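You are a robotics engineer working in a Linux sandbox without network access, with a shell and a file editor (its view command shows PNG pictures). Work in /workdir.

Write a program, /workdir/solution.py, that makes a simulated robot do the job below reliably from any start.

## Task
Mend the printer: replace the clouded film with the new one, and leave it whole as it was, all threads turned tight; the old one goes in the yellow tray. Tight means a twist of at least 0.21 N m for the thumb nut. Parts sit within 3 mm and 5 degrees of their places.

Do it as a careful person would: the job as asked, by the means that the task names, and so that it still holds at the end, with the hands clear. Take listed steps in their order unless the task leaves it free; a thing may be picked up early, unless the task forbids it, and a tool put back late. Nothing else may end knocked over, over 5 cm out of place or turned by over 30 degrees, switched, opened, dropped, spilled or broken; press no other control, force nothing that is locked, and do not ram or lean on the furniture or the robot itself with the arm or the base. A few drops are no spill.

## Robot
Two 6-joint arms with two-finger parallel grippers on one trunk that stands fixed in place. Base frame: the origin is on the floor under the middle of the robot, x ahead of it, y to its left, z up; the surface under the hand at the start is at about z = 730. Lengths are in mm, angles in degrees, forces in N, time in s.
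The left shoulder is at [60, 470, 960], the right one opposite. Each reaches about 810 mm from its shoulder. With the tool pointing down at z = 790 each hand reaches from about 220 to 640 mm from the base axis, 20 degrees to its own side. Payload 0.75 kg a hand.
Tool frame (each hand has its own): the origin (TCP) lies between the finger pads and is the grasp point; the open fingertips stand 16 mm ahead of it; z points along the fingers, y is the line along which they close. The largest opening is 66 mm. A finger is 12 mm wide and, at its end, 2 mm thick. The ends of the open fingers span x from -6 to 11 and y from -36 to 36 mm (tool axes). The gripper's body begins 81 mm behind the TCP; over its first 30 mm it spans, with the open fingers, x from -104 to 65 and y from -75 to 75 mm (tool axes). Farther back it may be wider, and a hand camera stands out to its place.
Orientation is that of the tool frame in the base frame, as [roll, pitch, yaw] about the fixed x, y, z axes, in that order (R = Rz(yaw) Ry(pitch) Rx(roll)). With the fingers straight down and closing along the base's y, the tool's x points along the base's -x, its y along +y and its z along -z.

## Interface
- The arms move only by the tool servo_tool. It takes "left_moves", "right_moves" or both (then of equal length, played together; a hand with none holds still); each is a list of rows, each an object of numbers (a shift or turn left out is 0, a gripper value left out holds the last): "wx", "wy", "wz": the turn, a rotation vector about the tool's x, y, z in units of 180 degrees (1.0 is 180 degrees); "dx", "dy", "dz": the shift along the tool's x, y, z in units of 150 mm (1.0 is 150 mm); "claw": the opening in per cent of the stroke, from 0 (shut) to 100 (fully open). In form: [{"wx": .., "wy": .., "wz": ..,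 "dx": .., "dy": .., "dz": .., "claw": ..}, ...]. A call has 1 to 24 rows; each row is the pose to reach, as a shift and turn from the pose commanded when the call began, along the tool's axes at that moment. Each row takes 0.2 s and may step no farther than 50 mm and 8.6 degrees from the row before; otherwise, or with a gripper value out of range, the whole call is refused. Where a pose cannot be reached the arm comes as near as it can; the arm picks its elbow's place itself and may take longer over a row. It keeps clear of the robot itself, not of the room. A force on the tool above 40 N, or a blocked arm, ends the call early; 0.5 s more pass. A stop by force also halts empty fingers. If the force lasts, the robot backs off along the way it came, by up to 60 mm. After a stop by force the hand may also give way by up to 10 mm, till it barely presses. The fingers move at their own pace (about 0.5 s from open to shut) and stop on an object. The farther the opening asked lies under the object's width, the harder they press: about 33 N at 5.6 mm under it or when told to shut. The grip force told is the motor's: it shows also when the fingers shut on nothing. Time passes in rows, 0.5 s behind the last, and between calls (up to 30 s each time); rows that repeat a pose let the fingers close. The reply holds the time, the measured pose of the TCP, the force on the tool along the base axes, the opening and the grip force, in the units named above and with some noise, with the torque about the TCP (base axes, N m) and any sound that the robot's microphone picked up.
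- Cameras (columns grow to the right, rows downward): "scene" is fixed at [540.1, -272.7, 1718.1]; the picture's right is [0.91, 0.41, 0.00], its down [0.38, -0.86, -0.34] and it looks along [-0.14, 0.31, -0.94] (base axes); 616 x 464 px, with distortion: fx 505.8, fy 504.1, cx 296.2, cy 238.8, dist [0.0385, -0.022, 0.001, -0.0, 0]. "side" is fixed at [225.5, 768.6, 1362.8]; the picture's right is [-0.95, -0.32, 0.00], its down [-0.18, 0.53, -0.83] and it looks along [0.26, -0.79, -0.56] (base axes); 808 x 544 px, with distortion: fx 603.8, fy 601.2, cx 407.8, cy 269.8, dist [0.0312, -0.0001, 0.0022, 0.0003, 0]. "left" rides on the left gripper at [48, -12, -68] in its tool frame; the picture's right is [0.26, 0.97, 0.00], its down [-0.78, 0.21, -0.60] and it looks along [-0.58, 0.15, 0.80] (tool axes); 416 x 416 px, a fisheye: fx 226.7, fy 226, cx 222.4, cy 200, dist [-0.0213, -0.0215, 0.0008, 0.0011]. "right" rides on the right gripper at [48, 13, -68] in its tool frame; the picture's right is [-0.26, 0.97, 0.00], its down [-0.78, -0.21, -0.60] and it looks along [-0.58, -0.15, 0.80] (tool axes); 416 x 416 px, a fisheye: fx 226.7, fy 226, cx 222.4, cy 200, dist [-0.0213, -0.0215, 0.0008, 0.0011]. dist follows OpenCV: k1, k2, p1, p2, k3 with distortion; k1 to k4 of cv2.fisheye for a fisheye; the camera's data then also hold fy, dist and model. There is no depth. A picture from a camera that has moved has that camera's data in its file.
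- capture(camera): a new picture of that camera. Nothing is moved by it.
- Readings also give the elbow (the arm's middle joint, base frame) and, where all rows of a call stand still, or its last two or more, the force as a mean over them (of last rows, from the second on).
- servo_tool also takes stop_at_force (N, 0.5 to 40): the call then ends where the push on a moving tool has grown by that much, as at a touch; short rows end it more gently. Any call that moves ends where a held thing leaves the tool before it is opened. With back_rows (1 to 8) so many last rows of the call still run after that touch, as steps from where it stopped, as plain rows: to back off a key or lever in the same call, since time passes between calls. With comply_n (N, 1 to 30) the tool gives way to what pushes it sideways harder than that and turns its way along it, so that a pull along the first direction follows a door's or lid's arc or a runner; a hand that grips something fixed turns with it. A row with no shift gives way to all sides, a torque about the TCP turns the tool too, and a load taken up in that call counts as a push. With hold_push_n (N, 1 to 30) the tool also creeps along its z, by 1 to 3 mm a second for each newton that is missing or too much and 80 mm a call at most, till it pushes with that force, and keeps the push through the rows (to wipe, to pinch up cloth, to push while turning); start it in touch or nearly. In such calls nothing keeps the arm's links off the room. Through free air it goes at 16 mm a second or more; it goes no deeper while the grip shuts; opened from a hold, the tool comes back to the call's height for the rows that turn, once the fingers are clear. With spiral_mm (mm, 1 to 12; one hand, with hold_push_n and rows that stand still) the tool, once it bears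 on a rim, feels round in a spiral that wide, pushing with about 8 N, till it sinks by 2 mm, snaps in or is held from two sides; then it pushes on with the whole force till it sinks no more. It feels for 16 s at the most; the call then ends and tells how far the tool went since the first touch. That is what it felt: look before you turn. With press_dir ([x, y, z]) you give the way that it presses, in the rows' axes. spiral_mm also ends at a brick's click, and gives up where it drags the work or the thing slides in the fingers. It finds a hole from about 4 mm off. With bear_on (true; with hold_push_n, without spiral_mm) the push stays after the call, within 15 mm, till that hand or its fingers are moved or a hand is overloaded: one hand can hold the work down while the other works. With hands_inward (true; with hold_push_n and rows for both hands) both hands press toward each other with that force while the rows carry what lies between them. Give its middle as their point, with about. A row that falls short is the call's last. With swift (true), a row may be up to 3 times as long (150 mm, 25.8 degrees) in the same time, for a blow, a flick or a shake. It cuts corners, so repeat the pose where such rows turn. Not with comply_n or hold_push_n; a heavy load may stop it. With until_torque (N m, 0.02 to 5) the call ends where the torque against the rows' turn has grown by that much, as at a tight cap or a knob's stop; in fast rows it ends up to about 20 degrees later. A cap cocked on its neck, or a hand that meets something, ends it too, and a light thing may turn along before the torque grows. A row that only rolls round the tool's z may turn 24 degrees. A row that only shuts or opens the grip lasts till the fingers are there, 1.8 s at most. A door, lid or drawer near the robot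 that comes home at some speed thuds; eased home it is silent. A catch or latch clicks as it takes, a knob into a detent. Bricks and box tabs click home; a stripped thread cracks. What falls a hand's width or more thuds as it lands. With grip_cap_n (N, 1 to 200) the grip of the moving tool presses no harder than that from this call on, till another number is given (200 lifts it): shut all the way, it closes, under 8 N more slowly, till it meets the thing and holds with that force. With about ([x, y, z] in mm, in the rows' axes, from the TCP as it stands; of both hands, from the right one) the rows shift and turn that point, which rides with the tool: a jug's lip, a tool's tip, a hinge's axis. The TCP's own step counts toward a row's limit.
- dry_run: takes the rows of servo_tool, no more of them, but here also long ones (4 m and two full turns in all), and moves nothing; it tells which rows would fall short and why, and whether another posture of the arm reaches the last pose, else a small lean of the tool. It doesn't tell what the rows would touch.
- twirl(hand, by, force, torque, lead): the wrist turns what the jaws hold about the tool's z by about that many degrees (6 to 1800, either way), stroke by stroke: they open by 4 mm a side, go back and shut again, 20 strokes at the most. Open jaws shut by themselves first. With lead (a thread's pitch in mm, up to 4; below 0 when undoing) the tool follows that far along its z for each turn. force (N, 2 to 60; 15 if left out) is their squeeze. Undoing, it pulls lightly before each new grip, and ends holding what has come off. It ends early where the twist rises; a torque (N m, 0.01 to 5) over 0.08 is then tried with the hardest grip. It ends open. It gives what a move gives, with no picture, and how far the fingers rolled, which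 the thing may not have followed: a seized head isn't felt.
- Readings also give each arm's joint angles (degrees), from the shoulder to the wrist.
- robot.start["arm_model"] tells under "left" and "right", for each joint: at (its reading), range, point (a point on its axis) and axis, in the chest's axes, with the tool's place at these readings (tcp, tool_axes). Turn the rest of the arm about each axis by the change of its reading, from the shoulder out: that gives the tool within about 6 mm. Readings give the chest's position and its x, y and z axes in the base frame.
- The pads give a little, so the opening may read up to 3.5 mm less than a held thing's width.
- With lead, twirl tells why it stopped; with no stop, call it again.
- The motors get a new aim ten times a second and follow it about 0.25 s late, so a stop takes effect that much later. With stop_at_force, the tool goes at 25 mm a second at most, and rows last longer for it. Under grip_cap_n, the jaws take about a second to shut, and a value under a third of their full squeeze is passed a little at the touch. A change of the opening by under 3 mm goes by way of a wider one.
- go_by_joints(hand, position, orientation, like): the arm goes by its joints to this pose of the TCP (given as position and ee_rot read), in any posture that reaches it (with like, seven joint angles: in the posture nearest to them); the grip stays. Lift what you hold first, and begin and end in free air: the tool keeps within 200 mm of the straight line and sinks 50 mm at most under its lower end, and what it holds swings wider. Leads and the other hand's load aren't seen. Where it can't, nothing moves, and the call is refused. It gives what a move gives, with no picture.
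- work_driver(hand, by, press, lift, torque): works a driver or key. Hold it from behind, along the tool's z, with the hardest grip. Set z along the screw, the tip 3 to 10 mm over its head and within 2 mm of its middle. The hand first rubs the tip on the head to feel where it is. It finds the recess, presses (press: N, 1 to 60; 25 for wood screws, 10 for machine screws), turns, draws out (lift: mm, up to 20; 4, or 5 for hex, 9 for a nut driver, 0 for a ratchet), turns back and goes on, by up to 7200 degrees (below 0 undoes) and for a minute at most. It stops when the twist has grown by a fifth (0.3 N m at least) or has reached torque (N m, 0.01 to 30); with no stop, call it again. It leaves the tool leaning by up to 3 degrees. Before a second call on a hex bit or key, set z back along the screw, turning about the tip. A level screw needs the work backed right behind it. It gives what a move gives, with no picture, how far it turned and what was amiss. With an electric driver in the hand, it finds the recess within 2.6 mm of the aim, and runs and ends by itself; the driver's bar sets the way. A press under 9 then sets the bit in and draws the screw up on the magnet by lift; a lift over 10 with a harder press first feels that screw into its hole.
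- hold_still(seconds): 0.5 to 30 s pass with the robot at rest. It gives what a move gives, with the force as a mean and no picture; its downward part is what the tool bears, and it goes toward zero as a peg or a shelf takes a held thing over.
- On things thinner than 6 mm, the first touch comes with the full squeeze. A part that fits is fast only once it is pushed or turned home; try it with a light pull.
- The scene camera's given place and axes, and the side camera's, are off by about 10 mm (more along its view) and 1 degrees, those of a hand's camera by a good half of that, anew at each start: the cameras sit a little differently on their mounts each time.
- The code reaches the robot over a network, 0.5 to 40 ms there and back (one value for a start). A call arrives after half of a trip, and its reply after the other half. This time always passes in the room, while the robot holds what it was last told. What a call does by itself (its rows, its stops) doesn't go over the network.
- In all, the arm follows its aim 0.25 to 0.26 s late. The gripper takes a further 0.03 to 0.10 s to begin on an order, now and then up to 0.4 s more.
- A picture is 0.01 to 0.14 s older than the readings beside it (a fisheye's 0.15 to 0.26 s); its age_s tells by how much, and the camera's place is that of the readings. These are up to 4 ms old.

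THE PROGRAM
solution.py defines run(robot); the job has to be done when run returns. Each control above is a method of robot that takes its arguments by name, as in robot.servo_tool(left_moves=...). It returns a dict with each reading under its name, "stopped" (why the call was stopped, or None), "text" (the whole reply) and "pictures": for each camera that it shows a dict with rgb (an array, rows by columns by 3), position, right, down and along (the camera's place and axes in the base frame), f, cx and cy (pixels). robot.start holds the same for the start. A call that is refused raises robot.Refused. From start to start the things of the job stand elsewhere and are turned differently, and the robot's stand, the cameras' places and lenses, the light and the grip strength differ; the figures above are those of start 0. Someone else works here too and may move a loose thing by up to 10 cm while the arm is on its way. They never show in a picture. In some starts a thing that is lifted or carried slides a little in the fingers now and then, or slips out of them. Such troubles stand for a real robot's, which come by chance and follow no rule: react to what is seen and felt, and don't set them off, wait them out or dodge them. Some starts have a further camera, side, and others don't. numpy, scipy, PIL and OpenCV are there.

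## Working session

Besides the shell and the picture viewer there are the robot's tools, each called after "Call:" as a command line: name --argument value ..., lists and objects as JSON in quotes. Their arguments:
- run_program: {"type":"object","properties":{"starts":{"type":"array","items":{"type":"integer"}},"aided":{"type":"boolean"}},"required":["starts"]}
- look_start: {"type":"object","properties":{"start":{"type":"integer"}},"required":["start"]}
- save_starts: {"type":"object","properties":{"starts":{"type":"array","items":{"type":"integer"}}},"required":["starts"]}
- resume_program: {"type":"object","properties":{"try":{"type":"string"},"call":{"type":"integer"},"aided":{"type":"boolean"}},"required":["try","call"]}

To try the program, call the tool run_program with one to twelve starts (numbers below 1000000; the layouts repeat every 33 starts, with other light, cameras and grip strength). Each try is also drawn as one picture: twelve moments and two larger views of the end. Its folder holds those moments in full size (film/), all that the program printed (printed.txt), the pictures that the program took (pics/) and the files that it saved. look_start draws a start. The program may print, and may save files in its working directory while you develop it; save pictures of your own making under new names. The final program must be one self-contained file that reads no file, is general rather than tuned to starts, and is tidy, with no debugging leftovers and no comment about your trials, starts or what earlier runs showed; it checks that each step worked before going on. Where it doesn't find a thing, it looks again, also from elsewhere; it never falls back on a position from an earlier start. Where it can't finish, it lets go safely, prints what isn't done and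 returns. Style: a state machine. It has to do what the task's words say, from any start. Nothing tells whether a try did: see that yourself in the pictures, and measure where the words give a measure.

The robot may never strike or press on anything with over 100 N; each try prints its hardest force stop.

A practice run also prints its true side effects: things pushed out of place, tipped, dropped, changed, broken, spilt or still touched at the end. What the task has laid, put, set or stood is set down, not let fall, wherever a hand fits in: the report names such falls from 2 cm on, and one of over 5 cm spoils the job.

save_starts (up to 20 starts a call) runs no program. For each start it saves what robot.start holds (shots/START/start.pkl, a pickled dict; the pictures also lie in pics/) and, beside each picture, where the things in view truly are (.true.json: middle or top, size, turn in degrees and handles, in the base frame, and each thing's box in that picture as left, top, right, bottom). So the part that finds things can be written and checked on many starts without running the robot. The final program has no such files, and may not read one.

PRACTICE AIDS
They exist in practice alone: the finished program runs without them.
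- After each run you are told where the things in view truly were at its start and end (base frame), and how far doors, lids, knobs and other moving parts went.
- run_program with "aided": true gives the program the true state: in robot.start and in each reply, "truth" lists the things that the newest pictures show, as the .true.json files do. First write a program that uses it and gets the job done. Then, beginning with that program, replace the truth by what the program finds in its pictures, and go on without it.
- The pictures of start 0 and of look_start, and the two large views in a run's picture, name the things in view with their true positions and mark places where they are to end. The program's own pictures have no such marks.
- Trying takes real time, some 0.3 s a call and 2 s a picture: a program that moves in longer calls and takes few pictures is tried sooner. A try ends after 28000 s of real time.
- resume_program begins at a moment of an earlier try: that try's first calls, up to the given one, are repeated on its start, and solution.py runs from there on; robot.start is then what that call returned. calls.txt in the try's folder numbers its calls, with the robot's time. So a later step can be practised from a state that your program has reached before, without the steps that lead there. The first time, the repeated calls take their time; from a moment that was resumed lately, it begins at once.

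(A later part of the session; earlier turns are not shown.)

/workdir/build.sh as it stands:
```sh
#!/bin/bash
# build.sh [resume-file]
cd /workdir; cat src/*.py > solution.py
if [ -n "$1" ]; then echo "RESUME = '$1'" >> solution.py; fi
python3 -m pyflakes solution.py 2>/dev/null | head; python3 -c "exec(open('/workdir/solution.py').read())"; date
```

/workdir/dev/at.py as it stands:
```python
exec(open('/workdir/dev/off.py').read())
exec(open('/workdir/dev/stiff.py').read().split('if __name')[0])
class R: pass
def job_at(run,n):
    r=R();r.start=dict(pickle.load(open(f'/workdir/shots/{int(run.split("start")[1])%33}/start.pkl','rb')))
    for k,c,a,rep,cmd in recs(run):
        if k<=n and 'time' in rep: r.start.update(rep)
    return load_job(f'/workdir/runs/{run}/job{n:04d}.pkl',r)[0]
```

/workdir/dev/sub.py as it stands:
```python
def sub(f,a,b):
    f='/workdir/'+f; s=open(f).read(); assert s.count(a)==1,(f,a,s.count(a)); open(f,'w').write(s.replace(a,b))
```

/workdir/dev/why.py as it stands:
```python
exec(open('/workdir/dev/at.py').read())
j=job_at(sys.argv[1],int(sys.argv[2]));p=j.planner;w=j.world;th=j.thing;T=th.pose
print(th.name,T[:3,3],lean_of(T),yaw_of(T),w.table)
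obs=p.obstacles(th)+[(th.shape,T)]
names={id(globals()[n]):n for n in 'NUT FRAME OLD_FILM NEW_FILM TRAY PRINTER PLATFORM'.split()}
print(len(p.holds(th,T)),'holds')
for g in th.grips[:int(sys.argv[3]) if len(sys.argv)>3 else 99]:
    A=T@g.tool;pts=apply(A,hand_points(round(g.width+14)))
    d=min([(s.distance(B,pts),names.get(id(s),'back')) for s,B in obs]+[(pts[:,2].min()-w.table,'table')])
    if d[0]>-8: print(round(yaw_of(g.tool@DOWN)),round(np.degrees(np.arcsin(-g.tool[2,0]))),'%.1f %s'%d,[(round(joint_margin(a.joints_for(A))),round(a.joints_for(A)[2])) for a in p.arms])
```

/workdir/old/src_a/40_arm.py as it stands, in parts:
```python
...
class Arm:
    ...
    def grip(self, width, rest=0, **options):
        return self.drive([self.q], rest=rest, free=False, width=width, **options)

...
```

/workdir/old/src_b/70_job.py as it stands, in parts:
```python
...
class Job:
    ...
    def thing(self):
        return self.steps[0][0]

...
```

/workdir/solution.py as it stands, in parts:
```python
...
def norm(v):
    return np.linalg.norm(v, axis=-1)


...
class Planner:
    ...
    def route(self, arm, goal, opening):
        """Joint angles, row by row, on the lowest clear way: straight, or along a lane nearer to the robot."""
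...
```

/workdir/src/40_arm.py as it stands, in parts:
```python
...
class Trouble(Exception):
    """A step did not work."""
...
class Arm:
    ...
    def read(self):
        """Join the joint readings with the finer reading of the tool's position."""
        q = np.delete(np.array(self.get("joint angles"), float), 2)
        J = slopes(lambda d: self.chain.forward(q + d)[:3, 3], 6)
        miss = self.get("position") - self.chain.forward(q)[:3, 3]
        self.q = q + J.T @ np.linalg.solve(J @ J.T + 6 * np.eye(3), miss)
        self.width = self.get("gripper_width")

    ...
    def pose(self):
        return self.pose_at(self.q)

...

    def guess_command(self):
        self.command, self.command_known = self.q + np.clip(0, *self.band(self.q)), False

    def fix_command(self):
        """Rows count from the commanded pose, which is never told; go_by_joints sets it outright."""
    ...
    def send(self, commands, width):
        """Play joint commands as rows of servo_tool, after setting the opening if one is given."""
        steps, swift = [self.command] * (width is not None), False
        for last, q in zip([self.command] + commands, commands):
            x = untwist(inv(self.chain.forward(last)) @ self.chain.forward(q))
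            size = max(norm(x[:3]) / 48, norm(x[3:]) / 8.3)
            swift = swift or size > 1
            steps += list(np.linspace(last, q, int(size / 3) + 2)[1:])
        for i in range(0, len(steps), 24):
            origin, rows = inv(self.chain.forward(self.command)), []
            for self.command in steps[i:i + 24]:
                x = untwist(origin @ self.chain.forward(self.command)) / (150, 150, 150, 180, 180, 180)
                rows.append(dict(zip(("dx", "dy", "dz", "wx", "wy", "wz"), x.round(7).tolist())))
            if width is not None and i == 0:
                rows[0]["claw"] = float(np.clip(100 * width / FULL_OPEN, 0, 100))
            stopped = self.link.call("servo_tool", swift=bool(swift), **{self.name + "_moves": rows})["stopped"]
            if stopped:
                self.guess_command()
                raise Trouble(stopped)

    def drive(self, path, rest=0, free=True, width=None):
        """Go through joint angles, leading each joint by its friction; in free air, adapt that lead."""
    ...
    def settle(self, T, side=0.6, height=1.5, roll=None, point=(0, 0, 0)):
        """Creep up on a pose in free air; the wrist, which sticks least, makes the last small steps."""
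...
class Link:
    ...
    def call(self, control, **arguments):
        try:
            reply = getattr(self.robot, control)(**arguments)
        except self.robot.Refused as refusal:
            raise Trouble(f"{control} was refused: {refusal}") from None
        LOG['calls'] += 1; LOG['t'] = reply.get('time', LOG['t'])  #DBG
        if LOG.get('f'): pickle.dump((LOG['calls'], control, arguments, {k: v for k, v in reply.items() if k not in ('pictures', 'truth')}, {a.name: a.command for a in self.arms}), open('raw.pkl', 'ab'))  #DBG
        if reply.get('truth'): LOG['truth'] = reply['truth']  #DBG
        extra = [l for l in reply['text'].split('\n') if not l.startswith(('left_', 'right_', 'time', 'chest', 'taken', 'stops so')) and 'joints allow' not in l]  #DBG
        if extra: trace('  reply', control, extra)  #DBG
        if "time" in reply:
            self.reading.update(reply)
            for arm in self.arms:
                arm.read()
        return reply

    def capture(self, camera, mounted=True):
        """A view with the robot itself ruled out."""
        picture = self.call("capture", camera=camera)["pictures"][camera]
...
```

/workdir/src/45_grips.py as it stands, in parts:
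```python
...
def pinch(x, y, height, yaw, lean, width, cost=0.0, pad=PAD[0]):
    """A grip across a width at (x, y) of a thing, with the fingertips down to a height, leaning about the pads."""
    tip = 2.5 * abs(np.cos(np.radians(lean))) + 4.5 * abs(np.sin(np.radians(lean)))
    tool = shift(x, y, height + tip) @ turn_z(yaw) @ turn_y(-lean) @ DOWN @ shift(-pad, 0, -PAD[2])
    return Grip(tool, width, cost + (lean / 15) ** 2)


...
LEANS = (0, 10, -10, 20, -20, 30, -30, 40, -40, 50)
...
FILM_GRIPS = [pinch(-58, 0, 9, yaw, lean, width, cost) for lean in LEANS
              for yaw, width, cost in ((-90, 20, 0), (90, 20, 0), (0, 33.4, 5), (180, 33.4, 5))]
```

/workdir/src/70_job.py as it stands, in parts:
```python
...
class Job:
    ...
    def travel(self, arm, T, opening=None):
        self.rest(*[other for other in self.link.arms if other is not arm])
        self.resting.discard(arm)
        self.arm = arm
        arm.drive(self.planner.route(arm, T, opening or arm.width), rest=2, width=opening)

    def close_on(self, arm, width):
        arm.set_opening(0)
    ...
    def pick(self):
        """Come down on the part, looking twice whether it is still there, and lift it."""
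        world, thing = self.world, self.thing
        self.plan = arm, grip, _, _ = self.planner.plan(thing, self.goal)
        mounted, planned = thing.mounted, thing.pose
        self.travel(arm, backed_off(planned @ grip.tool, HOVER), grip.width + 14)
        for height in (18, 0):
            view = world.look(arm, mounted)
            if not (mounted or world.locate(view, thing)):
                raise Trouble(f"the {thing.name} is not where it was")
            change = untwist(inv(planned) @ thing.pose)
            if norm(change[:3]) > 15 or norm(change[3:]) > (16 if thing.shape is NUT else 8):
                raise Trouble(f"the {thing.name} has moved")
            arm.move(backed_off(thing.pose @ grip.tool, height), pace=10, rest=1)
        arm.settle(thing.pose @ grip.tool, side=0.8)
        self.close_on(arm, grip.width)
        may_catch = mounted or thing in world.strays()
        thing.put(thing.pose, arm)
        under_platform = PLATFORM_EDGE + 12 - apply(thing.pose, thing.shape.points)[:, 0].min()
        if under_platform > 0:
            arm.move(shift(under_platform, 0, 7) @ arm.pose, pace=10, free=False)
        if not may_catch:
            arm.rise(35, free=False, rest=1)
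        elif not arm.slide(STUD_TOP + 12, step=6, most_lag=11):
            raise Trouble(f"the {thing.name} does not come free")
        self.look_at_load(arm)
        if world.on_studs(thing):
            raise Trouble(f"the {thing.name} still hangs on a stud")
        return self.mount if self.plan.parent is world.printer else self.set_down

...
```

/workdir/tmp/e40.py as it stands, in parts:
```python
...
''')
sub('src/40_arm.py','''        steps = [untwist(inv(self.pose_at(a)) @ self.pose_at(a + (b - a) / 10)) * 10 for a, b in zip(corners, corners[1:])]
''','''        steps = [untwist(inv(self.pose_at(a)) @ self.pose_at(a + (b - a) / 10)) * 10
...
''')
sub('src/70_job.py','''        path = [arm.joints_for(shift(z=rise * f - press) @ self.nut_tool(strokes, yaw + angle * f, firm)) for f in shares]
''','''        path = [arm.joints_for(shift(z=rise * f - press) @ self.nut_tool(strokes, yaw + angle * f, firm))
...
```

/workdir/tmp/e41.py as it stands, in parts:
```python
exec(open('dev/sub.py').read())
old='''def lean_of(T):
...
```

View /workdir/tmp/m.png

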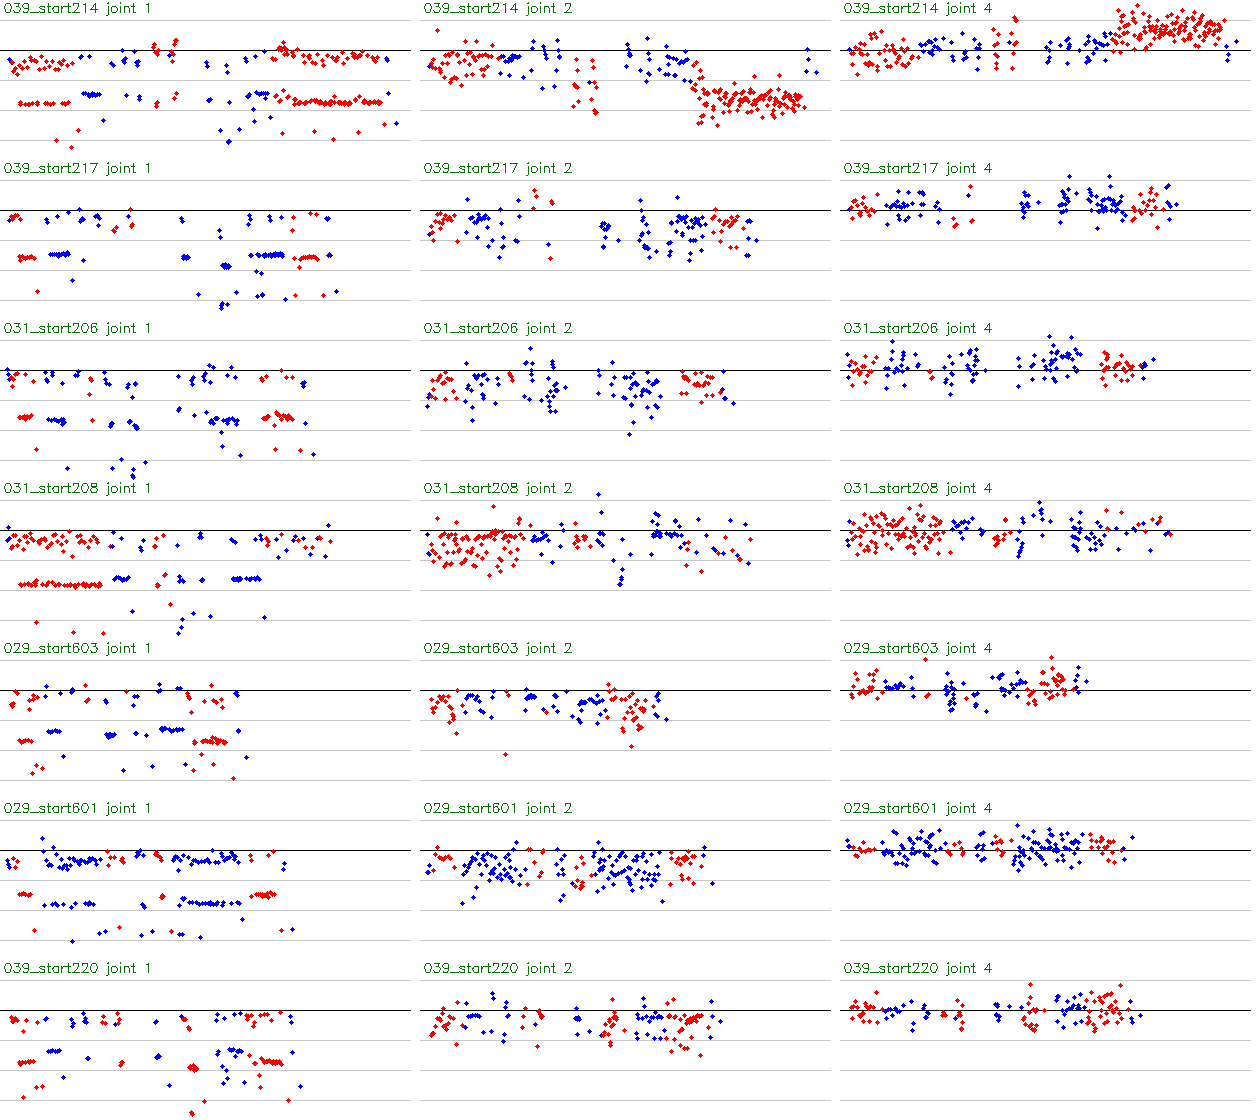

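```bash
cd /workdir && grep -n "reply" runs/039_start214/log.txt | cut -c1-150; python3 - <<'EOF'
exec(open('dev/sub.py').read())
sub('src/40_arm.py','''            stopped = self.link.call("servo_tool", swift=bool(swift), **{self.name + "_moves": rows})["stopped"]
            if stopped:
                self.guess_command()
                raise Trouble(stopped)
''','''            reply = self.link.call("servo_tool", swift=bool(swift), **{self.name + "_moves": rows})
            if reply["stopped"]:
                raise Trouble(reply["stopped"])
            if "out of reach" in reply["text"]:
                self.guess_command()
''')
sub('src/40_arm.py','''            for arm in self.arms:
                arm.read()
        return reply
''','''            for arm in self.arms:
                arm.read()
                if reply["stopped"]:
                    arm.guess_command()
        return reply
''')
sub('src/40_arm.py','''    def guess_command(self):
''','''    def guess_command(self):
        """A stop of either arm, or a row that falls short, changes the commanded pose."""
''')
sub('src/70_job.py','''        arm.drive(self.planner.route(arm, T, opening or arm.width), rest=2, width=opening)
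''','''        arm.drive(self.planner.route(arm, T, opening or arm.width), rest=2, width=opening)
        arm.fix_command()
''')
sub('src/70_job.py','''        arm.settle(thing.pose @ grip.tool, side=0.8)
''','''        arm.settle(thing.pose @ grip.tool, side=0.8)
        if norm((arm.pose - thing.pose @ grip.tool)[:3, 3]) > 8:
            raise Trouble(f"the fingers do not get round the {thing.name}")
''')
EOF
tail -7 solution.py > tmp/patch.py; ./build.sh 041_start702/job0199.pkl; cat tmp/patch.py >> solution.py
```

```text
228:[213 347s]   reply servo_tool ['stopped in row 1 (right hand): the held thing left the tool; the commanded pose is now the measured one']
390:[355 541s]   reply servo_tool ['stopped in row 1 (right hand): the held thing left the tool; the commanded pose is now the measured one']
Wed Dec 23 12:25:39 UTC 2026
```

Call:
resume_program --try "runs/040_start702" --call 390 --aided true

```text
start 702: the program ran to its end; ended at 774 s after 143 calls; force stops 0; side effects: none; picture: runs/043_start702/film.png
truly, at the start (base frame, mm): new film middle [473.0, -336.0, 740.0], turned -20.0 degrees; vat frame middle [383.0, -75.0, 809.0], turned -90.0 degrees; thumb nut middle [383.0, 11.0, 832.0], turned -90.0 degrees; thumb nut middle [383.0, -161.0, 832.0], turned -90.0 degrees; clouded film middle [373.0, -75.0, 800.0], turned -90.0 degrees; yellow tray top [355.0, 175.0, 734.0], turned -90.0 degrees; small printer middle [405.0, -75.0, 837.0], turned -90.0 degrees; yellow tray middle [355.0, 175.0, 742.0], turned -90.0 degrees; vat film leaflet middle [666.0, 99.0, 863.0], turned -106.0 degrees; sealed resin bottle middle [740.0, -300.0, 822.0], turned -98.0 degrees; towing bollard middle [495.0, -605.0, 743.0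], turned -98.0 degrees
truly, at the end (base frame, mm): new film middle [373.0, -74.0, 800.0], turned -90.0 degrees; vat frame middle [383.0, -74.0, 809.0], turned -90.0 degrees; thumb nut middle [383.0, 11.0, 832.0], turned -170.0 degrees; thumb nut middle [383.0, -161.0, 832.0], turned 42.0 degrees; clouded film middle [358.0, 178.0, 744.0], turned 0.0 degrees; yellow tray top [355.0, 175.0, 734.0], turned -90.0 degrees; magnet tin middle [405.0, 460.0, 738.0], turned -98.0 degrees; brown parts box right back ear middle [417.0, 566.0, 731.0], turned to 0.0 degrees (shut 90.0, open 0.0); printed van middle [285.0, 465.0, 739.0], turned 10.0 degrees; brown parts box right side middle [333.0, 566.0, 731.0], turned to 0.0 degrees (shut 90.0, open 0.0); deckhouse middle [410.0, -648.0, 747.0], turned -95.0 degrees; towing bollard middle [495.0, -605.0, 743.0], turned -98.0 degrees; brown parts box right lid wing middle [499.0, 577.0, 731.0], turned to 0.0 degrees (shut 90.0, open 0.0); brown parts box right front ear middle [247.0, 566.0, 731.0], turned to -0.0 degrees (shut 90.0, open 0.0); brown parts box back wall middle [418.0, 670.0, 731.0], turned to -0.0 degrees (shut 90.0, open 0.0); ballast block middle [330.0, -675.0, 739.0], turned -82.0 degrees
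truly, parts that move: brown parts box right back ear turns from 90 (shut) to 0 (open) degrees: 0 at the start, 0 to 0 on the way, 0 at the end; brown parts box right side turns from 90 (shut) to 0 (open) degrees: 0 at the start, 0 to 0 on the way, 0 at the end; brown parts box right lid wing turns from 90 (shut) to 0 (open) degrees: 0 at the start, 0 to 0 on the way, 0 at the end; brown parts box right front ear turns from 90 (shut) to 0 (open) degrees: -0 at the start, -0 to -0 on the way, -0 at the end; brown parts box back wall turns from 90 (shut) to 0 (open) degrees: -0 at the start, -0 to -0 on the way, -0 at the end
pick: the left thumb nut has moved
The new film is in, both thumb nuts are tight, and the clouded film lies in the tray.
```

```bash
cd /workdir && grep -v "  look\|search scene \(tray\|clouded\)\|strokes\|tab " runs/043_start702/log.txt | sed -n 8,62p | cut -c1-170
```

```text
[208 586s] STATE recover left thumb nut cpu 3
[212 590s] STATE decide left thumb nut cpu 3
[213 590s] STATE pick left thumb nut cpu 5
[213 590s]   plan left thumb nut left yaw 165 lean 30 NoneType [420.    60.   729.81] 90 tilts 0 0 tool 30
[213 590s]   route left 790 0 14 [30. 16.]
[215 600s]   search left left thumb nut q 0.98 51 [187.2   88.17 729.56] 1 tilt 0 err [ 3.3  0.2 -0.4] 1 tilt 0
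[217 602s]   search left left thumb nut q 0.92 59 [187.53  88.32 729.41] 0 tilt 1 err [ 3.6  0.4 -0.6] -0 tilt 0
[218 603s]   reply servo_tool ["left hand out of reach, approached as far as the arm can: row 4 (row 4: the arm would meet the robot's body; short by 3.0 mm and 0.0 degre
[219 604s]   reply servo_tool ["left hand out of reach, approached as far as the arm can: row 1 (row 1: the arm would meet the robot's body; short by 8.0 mm and 1.0 degre
[220 605s]   reply servo_tool ["left hand out of reach, approached as far as the arm can: row 1 (row 1: the arm would meet the robot's body; short by 10.0 mm and 1.0 degr
[221 606s]   reply servo_tool ["left hand out of reach, approached as far as the arm can: row 1 (row 1: the arm would meet the robot's body; short by 10.0 mm and 1.0 degr
[222 606s]   reply servo_tool ["left hand out of reach, approached as far as the arm can: row 1 (row 1: the arm would meet the robot's body; short by 9.0 mm and 1.0 degre
[223 607s]   reply servo_tool ["left hand out of reach, approached as far as the arm can: row 1 (row 1: the arm would meet the robot's body; short by 10.0 mm and 1.0 degr
[223 607s]    settled 4 [ 2.54 -0.01 -0.18 -0.14 -0.1   0.43]
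[224 608s]   grip 26.2 33.0
[227 611s]   measure left thumb nut q 1.00 41 [0.73 0.55 0.6  0.25 0.33 0.03] err [ 5.1  1.  -0.1] -0 tilt 1
[227 611s] STATE set_down left thumb nut cpu 9
[227 611s]   route left 870 0 19 [ 8. 15.]
[230 617s]   measure left thumb nut q 1.00 37 [ 0.07  0.01 -0.04 -0.09 -0.31  0.16] err [ 3.2 -0.   0.2] -1 tilt 1
[232 619s]    slide -4.8 lag 0.7 [ 1.14 -0.12] [-0.1  -0.37  0.02] [-9.7, 7.9, 4.5]
[233 621s]    slide -9.5 lag -0.2 [0.65 0.7 ] [ 0.26 -0.19  0.03] [-12.2, 9.0, 5.6]
[234 622s]    slide -14.3 lag 1.2 [0.32 0.8 ] [ 0.23 -0.05  0.08] [-13.0, 11.2, 7.8]
[235 623s]    slide -19.0 lag 5.7 [ 2.05 -1.01] [-0.23 -0.57  0.01] [-14.0, 11.7, 12.3]
[239 626s]   search left left thumb nut q 0.96 53 [421.31  59.17 730.65] 89 tilt 0 err [ 3.2 -0.8  0.7] -1 tilt 0
[239 626s] STATE decide left thumb nut cpu 10
[240 626s]   search scene left thumb nut NOT FOUND
[240 626s] STATE find left thumb nut cpu 10
[240 626s]   route left 831 2 20 [19. 30.]
[242 632s]   search scene left thumb nut q 1.00 18 [420.72  60.23 730.73] 90 tilt 0 err [2.7 0.2 0.7] 0 tilt 0
[242 632s]   route left 791 0 10 [30. 30.]
[244 636s]   search left left thumb nut q 0.95 42 [422.18  58.65 730.17] 86 tilt 2 err [ 4.1 -1.1  0.2] -4 tilt 0
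[244 636s] STATE decide left thumb nut cpu 11
[245 636s]   search scene left thumb nut q 1.00 9 [419.98  60.3  730.57] 90 tilt 0 err [2.  0.3 0.6] 0 tilt 0
[245 636s] STATE pick left thumb nut cpu 12
[245 636s]   plan left thumb nut left yaw -165 lean 0 Printer [ 0. 86. 32.] -78 tilts 2 0 tool 2
[245 636s]   route left 791 0 4 [30. 12.]
[247 640s]   search left left thumb nut q 0.91 59 [421.93  59.39 730.88] 89 tilt 2 err [ 3.8 -0.4  0.9] -1 tilt 0
[249 642s]   search left left thumb nut q 1.00 76 [421.84  59.52 730.59] 89 tilt 1 err [ 3.7 -0.3  0.6] -1 tilt 0
[251 645s]    settled 1 [-0.06  0.77  0.25 -0.13  0.07 -0.45]
[252 646s]   grip 26.2 33.3
[254 648s]   measure left thumb nut q 1.00 48 [-1.17 -0.2   0.29  0.1  -0.99  0.09] err [4.1 0.4 1.1] -0 tilt 0
[254 648s] STATE mount left thumb nut cpu 13
[254 648s]   route left 870 2 36 [ 7. 20.]
[257 657s]   measure left thumb nut q 1.00 42 [-0.07  0.02 -0.22  0.49 -0.21  0.  ] err [ 3.5 -0.1  0.7] 0 tilt 1
[262 662s]    settled 4 [-0.82 -0.38 -1.57 -0.    0.1  -0.01]
[263 662s]   measure left thumb nut q 1.00 42 [-0.1  -0.    0.09  0.01  0.83 -0.13] err [ 3.6 -0.1  0.6] -1 tilt 1
[263 662s]   offsets [-0.72 -0.2   5.33] lean [0.84 0.24]
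[263 662s] STATE lower_on_studs left thumb nut cpu 13
[264 663s]    slide -3.8 lag -1.2 [-0.17  0.15] [-0.02 -0.01 -0.01] [4.8, -6.6, 5.0]
[265 664s]    slide -7.5 lag 0.0 [0.16 0.02] [-0.12 -0.09  0.01] [4.4, -5.7, 5.7]
[266 664s]    slide -11.3 lag 2.2 [ 0.28 -0.22] [-0.13 -0.09  0.01] [-11.1, 14.8, 4.6]
[267 664s]   measure left thumb nut q 1.00 50 [ 0.19  0.14  0.13  0.26 -0.26 -0.09] err [ 3.8 -0.6  0.7] -1 tilt 0
[267 664s]   offsets [-0.53 -0.86 -3.65] lean [ 0.5  -0.14]
[267 664s] STATE screw_on left thumb nut cpu 14
[267 664s]   least room 4.9 tilt 1.9
```

```bash
cd /workdir && export OMP_NUM_THREADS=1; ls runs/039_start216/job02*; python3 dev/why.py 039_start216 227; ./build.sh 039_start216/job0227.pkl; echo "STOP_AT=('mount',); ANYWAY=True" >> solution.py
```

```text
runs/039_start216/job0214.pkl
runs/039_start216/job0217.pkl
runs/039_start216/job0221.pkl
runs/039_start216/job0222.pkl
runs/039_start216/job0226.pkl
runs/039_start216/job0227.pkl
runs/039_start216/job0231.pkl
runs/039_start216/job0232.pkl
runs/039_start216/job0236.pkl
runs/039_start216/job0237.pkl
runs/039_start216/job0241.pkl
runs/039_start216/job0242.pkl
runs/039_start216/job0246.pkl
runs/039_start216/job0247.pkl
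runs/039_start216/job0251.pkl
runs/039_start216/job0252.pkl
runs/039_start216/job0256.pkl
runs/039_start216/job0257.pkl
runs/039_start216/job0261.pkl
runs/039_start216/job0262.pkl
clouded film [228.51 122.36 743.67] [ 5.9  -3.76  0.  ] -6.270428138895563 728.7581356906832
0 holds
180 40 -7.0 PLATFORM [(25, 97), (-16, 11)]
180 50 -4.4 PLATFORM [(20, 92), (-18, 11)]
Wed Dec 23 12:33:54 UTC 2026
```

```bash
cd /workdir && export OMP_NUM_THREADS=1; cat >> src/45_grips.py <<'EOF'
# A film's low rim gives a poor hold; it serves where the tab is out of reach.
FILM_GRIPS += [pinch(43, 0, 3, yaw, lean, 10, cost=40) for yaw in (-90, 90) for lean in LEANS]

EOF
python3 - <<'EOF'
exec(open('dev/sub.py').read())
sub('src/45_grips.py',"5))]\n\n# A film's","5))]\n# A film's")
EOF
python3 dev/why.py 039_start216 227; ./build.sh 039_start216/job0227.pkl; echo "STOP_AT=('mount',); ANYWAY=True" >> solution.py
```

```text
clouded film [228.51 122.36 743.67] [ 5.9  -3.76  0.  ] -6.270428138895563 728.7581356906832
11 holds
180 40 -7.0 PLATFORM [(25, 97), (-16, 11)]
180 50 -4.4 PLATFORM [(20, 92), (-18, 11)]
-90 0 1.2 OLD_FILM [(33, 102), (-2, 32)]
-90 10 1.0 OLD_FILM [(22, 110), (-13, 11)]
-90 -10 1.4 OLD_FILM [(27, 93), (6, 56)]
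-90 20 0.9 OLD_FILM [(11, 117), (-13, 11)]
-90 -20 1.5 OLD_FILM [(21, 84), (12, 70)]
-90 30 0.3 PRINTER [(5, 123), (-13, 11)]
-90 -30 -0.3 PRINTER [(15, 74), (5, 81)]
-90 40 -0.5 PRINTER [(9, 127), (-15, 11)]
-90 50 -5.2 PRINTER [(18, 131), (-16, 11)]
90 0 1.2 OLD_FILM [(16, 103), (-5, 25)]
90 10 1.0 OLD_FILM [(12, 95), (8, 53)]
90 -10 1.4 OLD_FILM [(21, 111), (-13, 11)]
90 20 0.9 OLD_FILM [(9, 86), (14, 68)]
90 -20 1.5 OLD_FILM [(10, 118), (-13, 11)]
90 30 -1.5 PRINTER [(8, 76), (6, 79)]
90 -30 -0.4 PRINTER [(5, 124), (-14, 11)]
90 40 -7.1 PRINTER [(8, 65), (-1, 87)]
90 -40 -1.3 PRINTER [(9, 128), (-15, 11)]
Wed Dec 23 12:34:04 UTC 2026Traceback (most recent call last):
  File "<stdin>", line 2, in <module>
  File "<string>", line 2, in sub
AssertionError: ('/workdir/src/45_grips.py', "5))]\n\n# A film's", 0)
```

Call:
resume_program --try "runs/039_start216" --call 227 --aided true

```text
start 216: the program ran to its end; ended at 446 s after 49 calls; force stops 0; side effects: vat film old was dropped, not set down; picture: runs/044_start216/film.png
truly, at the start (base frame, mm): new film middle [405.0, -123.0, 740.0], turned 142.0 degrees; vat frame middle [383.0, 75.0, 809.0], turned -90.0 degrees; thumb nut middle [383.0, 161.0, 832.0], turned -90.0 degrees; thumb nut middle [383.0, -11.0, 832.0], turned -90.0 degrees; clouded film middle [373.0, 75.0, 800.0], turned -90.0 degrees; yellow tray top [355.0, 325.0, 734.0], turned -90.0 degrees; small printer middle [405.0, 75.0, 837.0], turned -90.0 degrees; yellow tray middle [355.0, 325.0, 742.0], turned -90.0 degrees
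truly, at the end (base frame, mm): new film middle [405.0, -123.0, 740.0], turned 142.0 degrees; vat frame middle [287.0, -225.0, 743.0], turned 0.0 degrees; thumb nut middle [250.0, 180.0, 741.0], turned -56.0 degrees; thumb nut middle [261.0, -42.0, 740.0], turned 28.0 degrees; clouded film middle [222.0, 123.0, 753.0], turned -97.0 degrees; yellow tray top [355.0, 325.0, 734.0], turned -90.0 degrees; deckhouse middle [410.0, -498.0, 747.0], turned -95.0 degrees; ballast block middle [330.0, -525.0, 739.0], turned -82.0 degrees; magnet tin middle [405.0, 610.0, 738.0], turned -98.0 degrees; towing winch middle [500.0, -535.0, 744.0], turned -80.0 degrees; towing bollard middle [495.0, -455.0, 743.0], turned -98.0 degrees; printed van middle [285.0, 615.0, 739.0], turned 10.0 degrees; yellow tray middle [355.0, 325.0, 742.0], turned -90.0 degrees; brown parts box right back ear middle [417.0, 716.0, 731.0], turned to 0.0 degrees (shut 90.0, open 0.0); brown parts box right side middle [333.0, 716.0, 731.0], turned to 0.0 degrees (shut 90.0, open 0.0); vat film leaflet middle [701.0, 342.0, 863.0], turned -84.0 degrees
truly, parts that move: brown parts box right back ear turns from 90 (shut) to 0 (open) degrees: 0 at the start, 0 to 0 on the way, 0 at the end; brown parts box right side turns from 90 (shut) to 0 (open) degrees: 0 at the start, 0 to 0 on the way, 0 at the end; brown parts box right lid wing turns from 90 (shut) to 0 (open) degrees: 0 at the start, 0 to 0 on the way, 0 at the end; brown parts box right front ear turns from 90 (shut) to 0 (open) degrees: -0 at the start, -0 to -0 on the way, -0 at the end
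pick: there is no way to move the clouded film
pick: there is no way to move the clouded film
pick: there is no way to move the clouded film
pick: there is no way to move the clouded film
pick: there is no way to move the clouded film
pick: there is no way to move the clouded film
pick: there is no way to move the clouded film
pick: there is no way to move the clouded film
pick: there is no way to move the clouded film
The printer is not mended.
Not done: the clouded film is not laid in the tray.
Not done: the new film is not fitted.
Not done: the frame is not fitted.
Not done: the right thumb nut is not screwed on tight.
Not done: the left thumb nut is not screwed on tight.
```

```bash
cd /workdir && grep -v "  look\|search scene\|strokes\|tab " runs/044_start216/log.txt | sed -n 1,70p | cut -c1-170
```

```text
[227 0s] STATE recover clouded film cpu 1
[231 368s] STATE decide clouded film cpu 1
[232 368s] STATE pick clouded film cpu 5
[232 368s] TROUBLE there is no way to move the clouded film
[232 368s] STATE recover clouded film cpu 5
[236 377s] STATE decide clouded film cpu 5
[237 377s] STATE pick clouded film cpu 9
[237 377s] TROUBLE there is no way to move the clouded film
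[237 377s] STATE recover clouded film cpu 10
[241 385s] STATE decide clouded film cpu 10
[242 385s] STATE pick clouded film cpu 14
[242 385s] TROUBLE there is no way to move the clouded film
[242 385s] STATE recover clouded film cpu 15
[246 393s] STATE decide clouded film cpu 15
[247 393s] STATE pick clouded film cpu 19
[247 393s] TROUBLE there is no way to move the clouded film
[247 393s] STATE recover clouded film cpu 19
[251 401s] STATE decide clouded film cpu 19
[252 401s] STATE pick clouded film cpu 23
[252 401s] TROUBLE there is no way to move the clouded film
[252 401s] STATE recover clouded film cpu 24
[256 410s] STATE decide clouded film cpu 24
[257 410s] STATE pick clouded film cpu 28
[257 410s] TROUBLE there is no way to move the clouded film
[257 410s] STATE recover clouded film cpu 29
[261 418s] STATE decide clouded film cpu 29
[262 418s] STATE pick clouded film cpu 33
[262 418s] TROUBLE there is no way to move the clouded film
[262 418s] STATE recover clouded film cpu 33
[266 427s] STATE decide clouded film cpu 33
[267 427s] STATE pick clouded film cpu 38
[267 427s] TROUBLE there is no way to move the clouded film
[267 427s] STATE recover clouded film cpu 38
[271 436s] STATE decide clouded film cpu 38
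[272 436s] STATE pick clouded film cpu 42
[272 436s] TROUBLE there is no way to move the clouded film
[272 436s] STATE give_up clouded film cpu 43
[275 443s]   route left 789 0 10 [30. 30.]
```

```bash
cd /workdir && tail -20 src/45_grips.py && wc -l src/* && cat dev/why.py && cat dev/at.py
```

```text
    """On the wrist's axis, a nut is turned by one joint alone; in the middle of the pads, it is held more firmly."""
    return pinch(0, 0, 7.5, yaw, lean, NUT_WIDTH, pad=2.5 if lean or firm else 0.0)


LEANS = (0, 10, -10, 20, -20, 30, -30, 40, -40, 50)
# The steep leans are for a nut that lies on its side or upside down.
NUT_GRIPS = ([nut_grip(yaw, lean) for yaw in FLATS for lean in LEANS]
             + [pinch(0, 0, 6.5, yaw, lean, NUT_WIDTH) for yaw in FLATS for lean in (45, -45, 90, -90, 135, -135)])
# The frame is taken off its middle, toward the camera, which then sees one of its ends.
FRAME_GRIPS = [pinch(x, y, height, yaw, lean, 8, cost) for x in (-42.8, 42.8) for y, yaw in ((30, -90), (-30, 90))
               for height, cost in ((5, 0), (14, 1.5)) for lean in LEANS]
FRAME_GRIPS += [pinch(x, y, 5, yaw, lean, 9.5, cost=20) for x in (-27, 27) for y in (-69.2, 69.2)
                for yaw in (0, 180) for lean in LEANS]
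FILM_GRIPS = [pinch(-58, 0, 9, yaw, lean, width, cost) for lean in LEANS
              for yaw, width, cost in ((-90, 20, 0), (90, 20, 0), (0, 33.4, 5), (180, 33.4, 5))]


# A film's low rim gives a poor hold; it serves where the tab is out of reach.
FILM_GRIPS += [pinch(43, 0, 3, yaw, lean, 10, cost=40) for yaw in (-90, 90) for lean in LEANS]

   137 src/10_geom.py
   129 src/20_shapes.py
   306 src/30_vision.py
   269 src/40_arm.py
    50 src/45_grips.py
   334 src/50_world.py
   195 src/60_plan.py
   503 src/70_job.py
    66 src/90_dbg.py
  1989 total
exec(open('/workdir/dev/at.py').read())
j=job_at(sys.argv[1],int(sys.argv[2]));p=j.planner;w=j.world;th=j.thing;T=th.pose
print(th.name,T[:3,3],lean_of(T),yaw_of(T),w.table)
obs=p.obstacles(th)+[(th.shape,T)]
names={id(globals()[n]):n for n in 'NUT FRAME OLD_FILM NEW_FILM TRAY PRINTER PLATFORM'.split()}
print(len(p.holds(th,T)),'holds')
for g in th.grips[:int(sys.argv[3]) if len(sys.argv)>3 else 99]:
    A=T@g.tool;pts=apply(A,hand_points(round(g.width+14)))
    d=min([(s.distance(B,pts),names.get(id(s),'back')) for s,B in obs]+[(pts[:,2].min()-w.table,'table')])
    if d[0]>-8: print(round(yaw_of(g.tool@DOWN)),round(np.degrees(np.arcsin(-g.tool[2,0]))),'%.1f %s'%d,[(round(joint_margin(a.joints_for(A))),round(a.joints_for(A)[2])) for a in p.arms])
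exec(open('/workdir/dev/off.py').read())
exec(open('/workdir/dev/stiff.py').read().split('if __name')[0])
class R: pass
def job_at(run,n):
    r=R();r.start=dict(pickle.load(open(f'/workdir/shots/{int(run.split("start")[1])%33}/start.pkl','rb')))
    for k,c,a,rep,cmd in recs(run):
        if k<=n and 'time' in rep: r.start.update(rep)
    return load_job(f'/workdir/runs/{run}/job{n:04d}.pkl',r)[0]
```

```bash
cd /workdir && cat src/60_plan.py
```

```text
# ---------------------------------------------------------------------------
# Choosing grips, places and ways
# ---------------------------------------------------------------------------

HOVER = 50.0
# target is the thing's pose relative to its new parent.
Plan = namedtuple("Plan", "arm grip parent target")
# The arm, lean and range of tool yaws (printer's frame) for turning a nut.
Strokes = namedtuple("Strokes", "arm lean low high")


class Planner:
    """Plans by least cost; a grip or a spot that has not led to the goal before costs more."""

    def __init__(self, world):
        self.world, self.arms = world, world.link.arms
        self.tried = []

    def obstacles(self, *without):
        backdrop = [(shape, self.world.printer.pose) for shape in BACKDROP]
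        return self.world.bodies(*without) + [(PLATFORM, shift())] + backdrop

    def clearance(self, points, obstacles):
        return min(points[:, 2].min() - self.world.table, *[shape.distance(T, points) for shape, T in obstacles])

    def room(self, T, opening, obstacles):
        """The clearance of the hand behind its fingertips."""
        points = hand_points(round(opening))
        return self.clearance(apply(T, points[points[:, 2] < -20]), obstacles)

    def awkwardness(self, arm, T, opening, obstacles, hover=HOVER):
        """A cost for working at a tool pose; infinite where it is out of reach or blocked."""
        q = arm.joints_for(T)
        if joint_margin(q) < 1 or q[2] < 35 or joint_margin(arm.joints_for(shift(z=hover) @ T)) < -2:
            return np.inf
        if self.clearance(apply(T, hand_points(round(opening))), obstacles) < 1:
            return np.inf
        room = self.room(T, opening, obstacles)
        return np.square(np.maximum([(60 - q[2]) / 12, (15 - joint_margin(q)) / 5, (15 - room) / 5], 0)).sum()

    def lookout(self, arm, point, distance, height, bearing=0, yaw=0):
        """A tool pose from which the hand's camera sees a point, drawn back as far as the arm's reach asks."""
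        x, y, _ = point - arm.chain.shoulder
        toward = shift(*point) @ turn_z(np.degrees(np.arctan2(y, x)) - arm.side * bearing)
        for back in range(0, 300, 20):
            T = toward @ shift(-distance - back, 0, height) @ turn_z(arm.side * yaw) @ turn_y(-10 - back / 8) @ DOWN
            if self.awkwardness(arm, T, FULL_OPEN, self.obstacles(), 0) < 3:
                return T
        raise Trouble(f"the {arm.name} hand finds no place to look from")

    def strokes(self, nut):
        """The widest stroke that the nearer arm can make, leaning no more than it must."""
        seat, obstacles = self.world.printer.pose @ nut.seat, self.obstacles(nut)
        arm = self.world.link.arm_near(seat[:3, 3])
        x, y, _ = apply(inv(seat), arm.chain.shoulder)
        best, best_span = None, 0
        for lean in (0, 10, 20, 30):
            low = None
            for yaw in np.degrees(np.arctan2(-y, -x)) + np.arange(-180, 181, 6):
                T = seat @ nut_grip(yaw, lean).tool
                if arm.joints_for(T)[2] < STIFF_ELBOW + 3 or np.isinf(self.awkwardness(arm, T, 42, obstacles, 25)):
                    low = None
                elif low is None:
                    low = yaw
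                elif yaw - low - 1.5 * lean > best_span and yaw - low >= 60:
                    best, best_span = Strokes(arm, lean, low, yaw), yaw - low - 1.5 * lean
            if best_span > 200:
                break
        if best is None:
            raise Trouble(f"no arm can turn the {nut.name}")
        trace('  strokes', best.arm.name, best[1:])  #DBG
        return best

    def reserved(self, thing):
        """The room on the table that a thing must leave for the steps that follow."""
        film, frame, reserved = self.world.new_film, self.world.frame, []
        if thing is not film:
            reserved.append((ROOM_AT_TAB, film.pose))
        if thing.shape is NUT and frame.mounted:
            plan = self.direct(frame, None, self.holds(frame, frame.pose), frame.pose)
            reserved += [(FRAME, plan.target)] if plan else []
        return reserved

    def spots(self, thing):
        """Poses (with costs) at which a thing could be set down on the free mat."""
        bare = cv2.morphologyEx(np.uint8(self.world.bare), cv2.MORPH_CLOSE, np.ones((3, 3))) > 0
        if thing.parent is None:
            bare |= room_in(~footprint([(thing.shape, thing.pose)])) < 15
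        room = room_in(bare & ~footprint(self.obstacles(thing) + self.reserved(thing)))
        off_mat = room_in(~self.world.mat)
        centres = GRID[::3, ::5][room[::3, ::5] > 20]
        home, spots = (self.world.printer.pose @ thing.seat)[:2, 3], []
        area = np.unique(np.concatenate([thing.shape.points * (f, f, 0) for f in (1, 0.6, 0.2)]), axis=0)
        for yaw in range(0, 360, 30):
            turn = turn_z(yaw_of(self.world.printer.pose) + yaw)
            cells = (centres[:, None] + apply(turn, area)[:, :2] - GRID[0, 0]) / CELL
            cells = tuple(np.clip(cells.round().astype(int), 0, np.array(room.shape) - 1).T)
            for centre, gap, overhang in zip(centres, room[cells].min(0), off_mat[cells].max(0)):
                if gap > 8:
                    cost = norm(centre - home) / 60 + max(35 - gap, 0) / 8 + min(overhang, 30) / 5
                    cost += sum(2 for plan in self.tried if norm(plan.target[:2, 3] - centre) < 30)
                    spots.append((cost, shift(*centre, self.world.table) @ turn))
        return sorted(spots, key=lambda spot: spot[0])

    def holds(self, thing, T):
        """The ways (cost, arm, grip) to take a thing that lies at T."""
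        obstacles = self.obstacles(thing) + [(thing.shape, T)]
        holds = [(grip.cost + sum(2 for plan in self.tried if plan.grip is grip)
                  + self.awkwardness(arm, T @ grip.tool, grip.width + 14, obstacles), arm, grip)
                 for arm in self.arms for grip in thing.grips]
        return sorted((hold for hold in holds if hold[0] < np.inf), key=lambda hold: hold[0])

    def direct(self, thing, parent, holds, start, accept=None, rest=np.eye(4)):
        """The best plan that brings a thing from a start to a parent (None for the table) with one of these holds."""
        holds = [hold for hold in holds if sets_down(rest @ hold[2].tool)][:12 if accept else None]
        if not holds:
            return None
        if parent is None:
            targets = [(cost, spot @ rest) for cost, spot in self.spots(thing)]
        elif parent is self.world.tray:
            targets = [(0, turn_z(yaw) @ shift(15, 0, 4)) for yaw in (0, 180)]
        elif thing.shape is NUT:
            strokes = self.strokes(thing)
            for _, arm, grip in holds:
                target = nut_grip(strokes.high - 3, strokes.lean).tool @ inv(grip.tool)
                if arm is strokes.arm and tilt_of(target) < 5:
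                    return Plan(arm, grip, parent, thing.seat @ turn_z(yaw_of(target)))
            return None
        else:
            targets = [(0, thing.seat @ rest)]
        obstacles, best, best_cost = self.obstacles(thing), None, np.inf
        for target_cost, target in targets:
            T = target if parent is None else parent.pose @ target
            for hold_cost, arm, grip in holds:
                if target_cost + hold_cost >= best_cost:
                    break
                wrist_turn = abs(arm.joints_for(T @ grip.tool) - arm.joints_for(start @ grip.tool))[5]
                cost = target_cost + hold_cost + wrist_turn / 90
                if cost < best_cost:
                    cost += self.awkwardness(arm, T @ grip.tool, grip.width + 12, obstacles)
                if cost < best_cost:
                    if accept and not accept(T):
                        break
                    best, best_cost = Plan(arm, grip, parent, target), cost
        return best

    def plan(self, thing, parent):
        """A plan that brings a thing to a parent, or else to where it can be taken with a better grip."""
        def leads_to(goal):
            return lambda T: self.direct(thing, goal, self.holds(thing, T), T)

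        if thing.parent in self.arms:
            holds = [(0, thing.parent, Grip(inv(thing.local), thing.parent.width, 0))]
        else:
            holds = self.holds(thing, thing.pose)
        ways = [(parent, None, shift()), (None, leads_to(parent), shift()), (parent, None, turn_z(thing.period))]
        if thing.shape is NUT:
            ways += product([None], (leads_to(None), None), NUT_ON_ITS_SIDE)
        elif thing is self.world.old_film and not self.world.new_film.mounted:
            ways.append((self.world.printer, None, shift()))
        for goal, accept, rest in ways:
            plan = self.direct(thing, goal, holds, thing.pose, accept, rest)
            if plan:
                self.tried += [plan] * (goal is not parent)
                trace('  plan', thing.name, plan.arm.name, 'yaw', round(yaw_of(plan.grip.tool @ DOWN)), 'lean', round(np.degrees(np.arcsin(-plan.grip.tool[2, 0]))), type(plan.parent).__name__, plan.target[:3, 3], round(yaw_of(plan.target)), 'tilts', round(tilt_of(thing.pose)), round(tilt_of(plan.target)), 'tool', round(tilt_of(thing.pose @ plan.grip.tool @ DOWN)))  #DBG
                return plan
        raise Trouble(f"there is no way to move the {thing.name}")

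    def route(self, arm, goal, opening):
        """Joint angles, row by row, on the lowest clear way: straight, or along a lane nearer to the robot."""
        load = self.world.held_by(arm)
        points, obstacles = hand_points(round(opening)), self.obstacles(load)
        if load:
            points = np.r_[points, apply(load.local, load.shape.points)]
        ends = [arm.pose, goal]
        gaps = [self.clearance(apply(T, points), obstacles) for T in ends]

        def clear(q):
            T = arm.pose_at(q)
            need = min(20, *[min(gap - 2, 4) + 0.5 * norm((T - end)[:2, 3]) for gap, end in zip(gaps, ends)])
            return self.clearance(apply(T, points), obstacles) >= need

        lanes = [np.inf, min(T[0, 3] for T in ends), *(self.world.printer.pose[0, 3] - (90, 130))]
        for level, lane in product(self.world.table + np.arange(60, 400, 20), lanes):
            up, down = ([shift(z=share * max(level - T[2, 3], 0)) @ T for share in (0.2, 0.5, 1)] for T in ends)
            detour = [shift(x=lane - T[0, 3]) @ T for T in (up[-1], down[-1]) if T[0, 3] > lane]
            corners = [arm.drawn_in(T) for T in up + detour + down[::-1]]
            corners = [arm.q, *np.clip(corners, JOINT_LOW - 2, JOINT_HIGH + 2), arm.joints_for(goal)]
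            path = arm.through(corners, *((30, 8) if load else (55, 16)))
            if all(map(clear, [*path, *(path[1:] + path[:-1]) / 2])):
                trace('  route', arm.name, round(level), len(detour), len(path), np.round(gaps))  #DBG
                return path
        raise Trouble(f"the {arm.name} arm finds no clear way")
```

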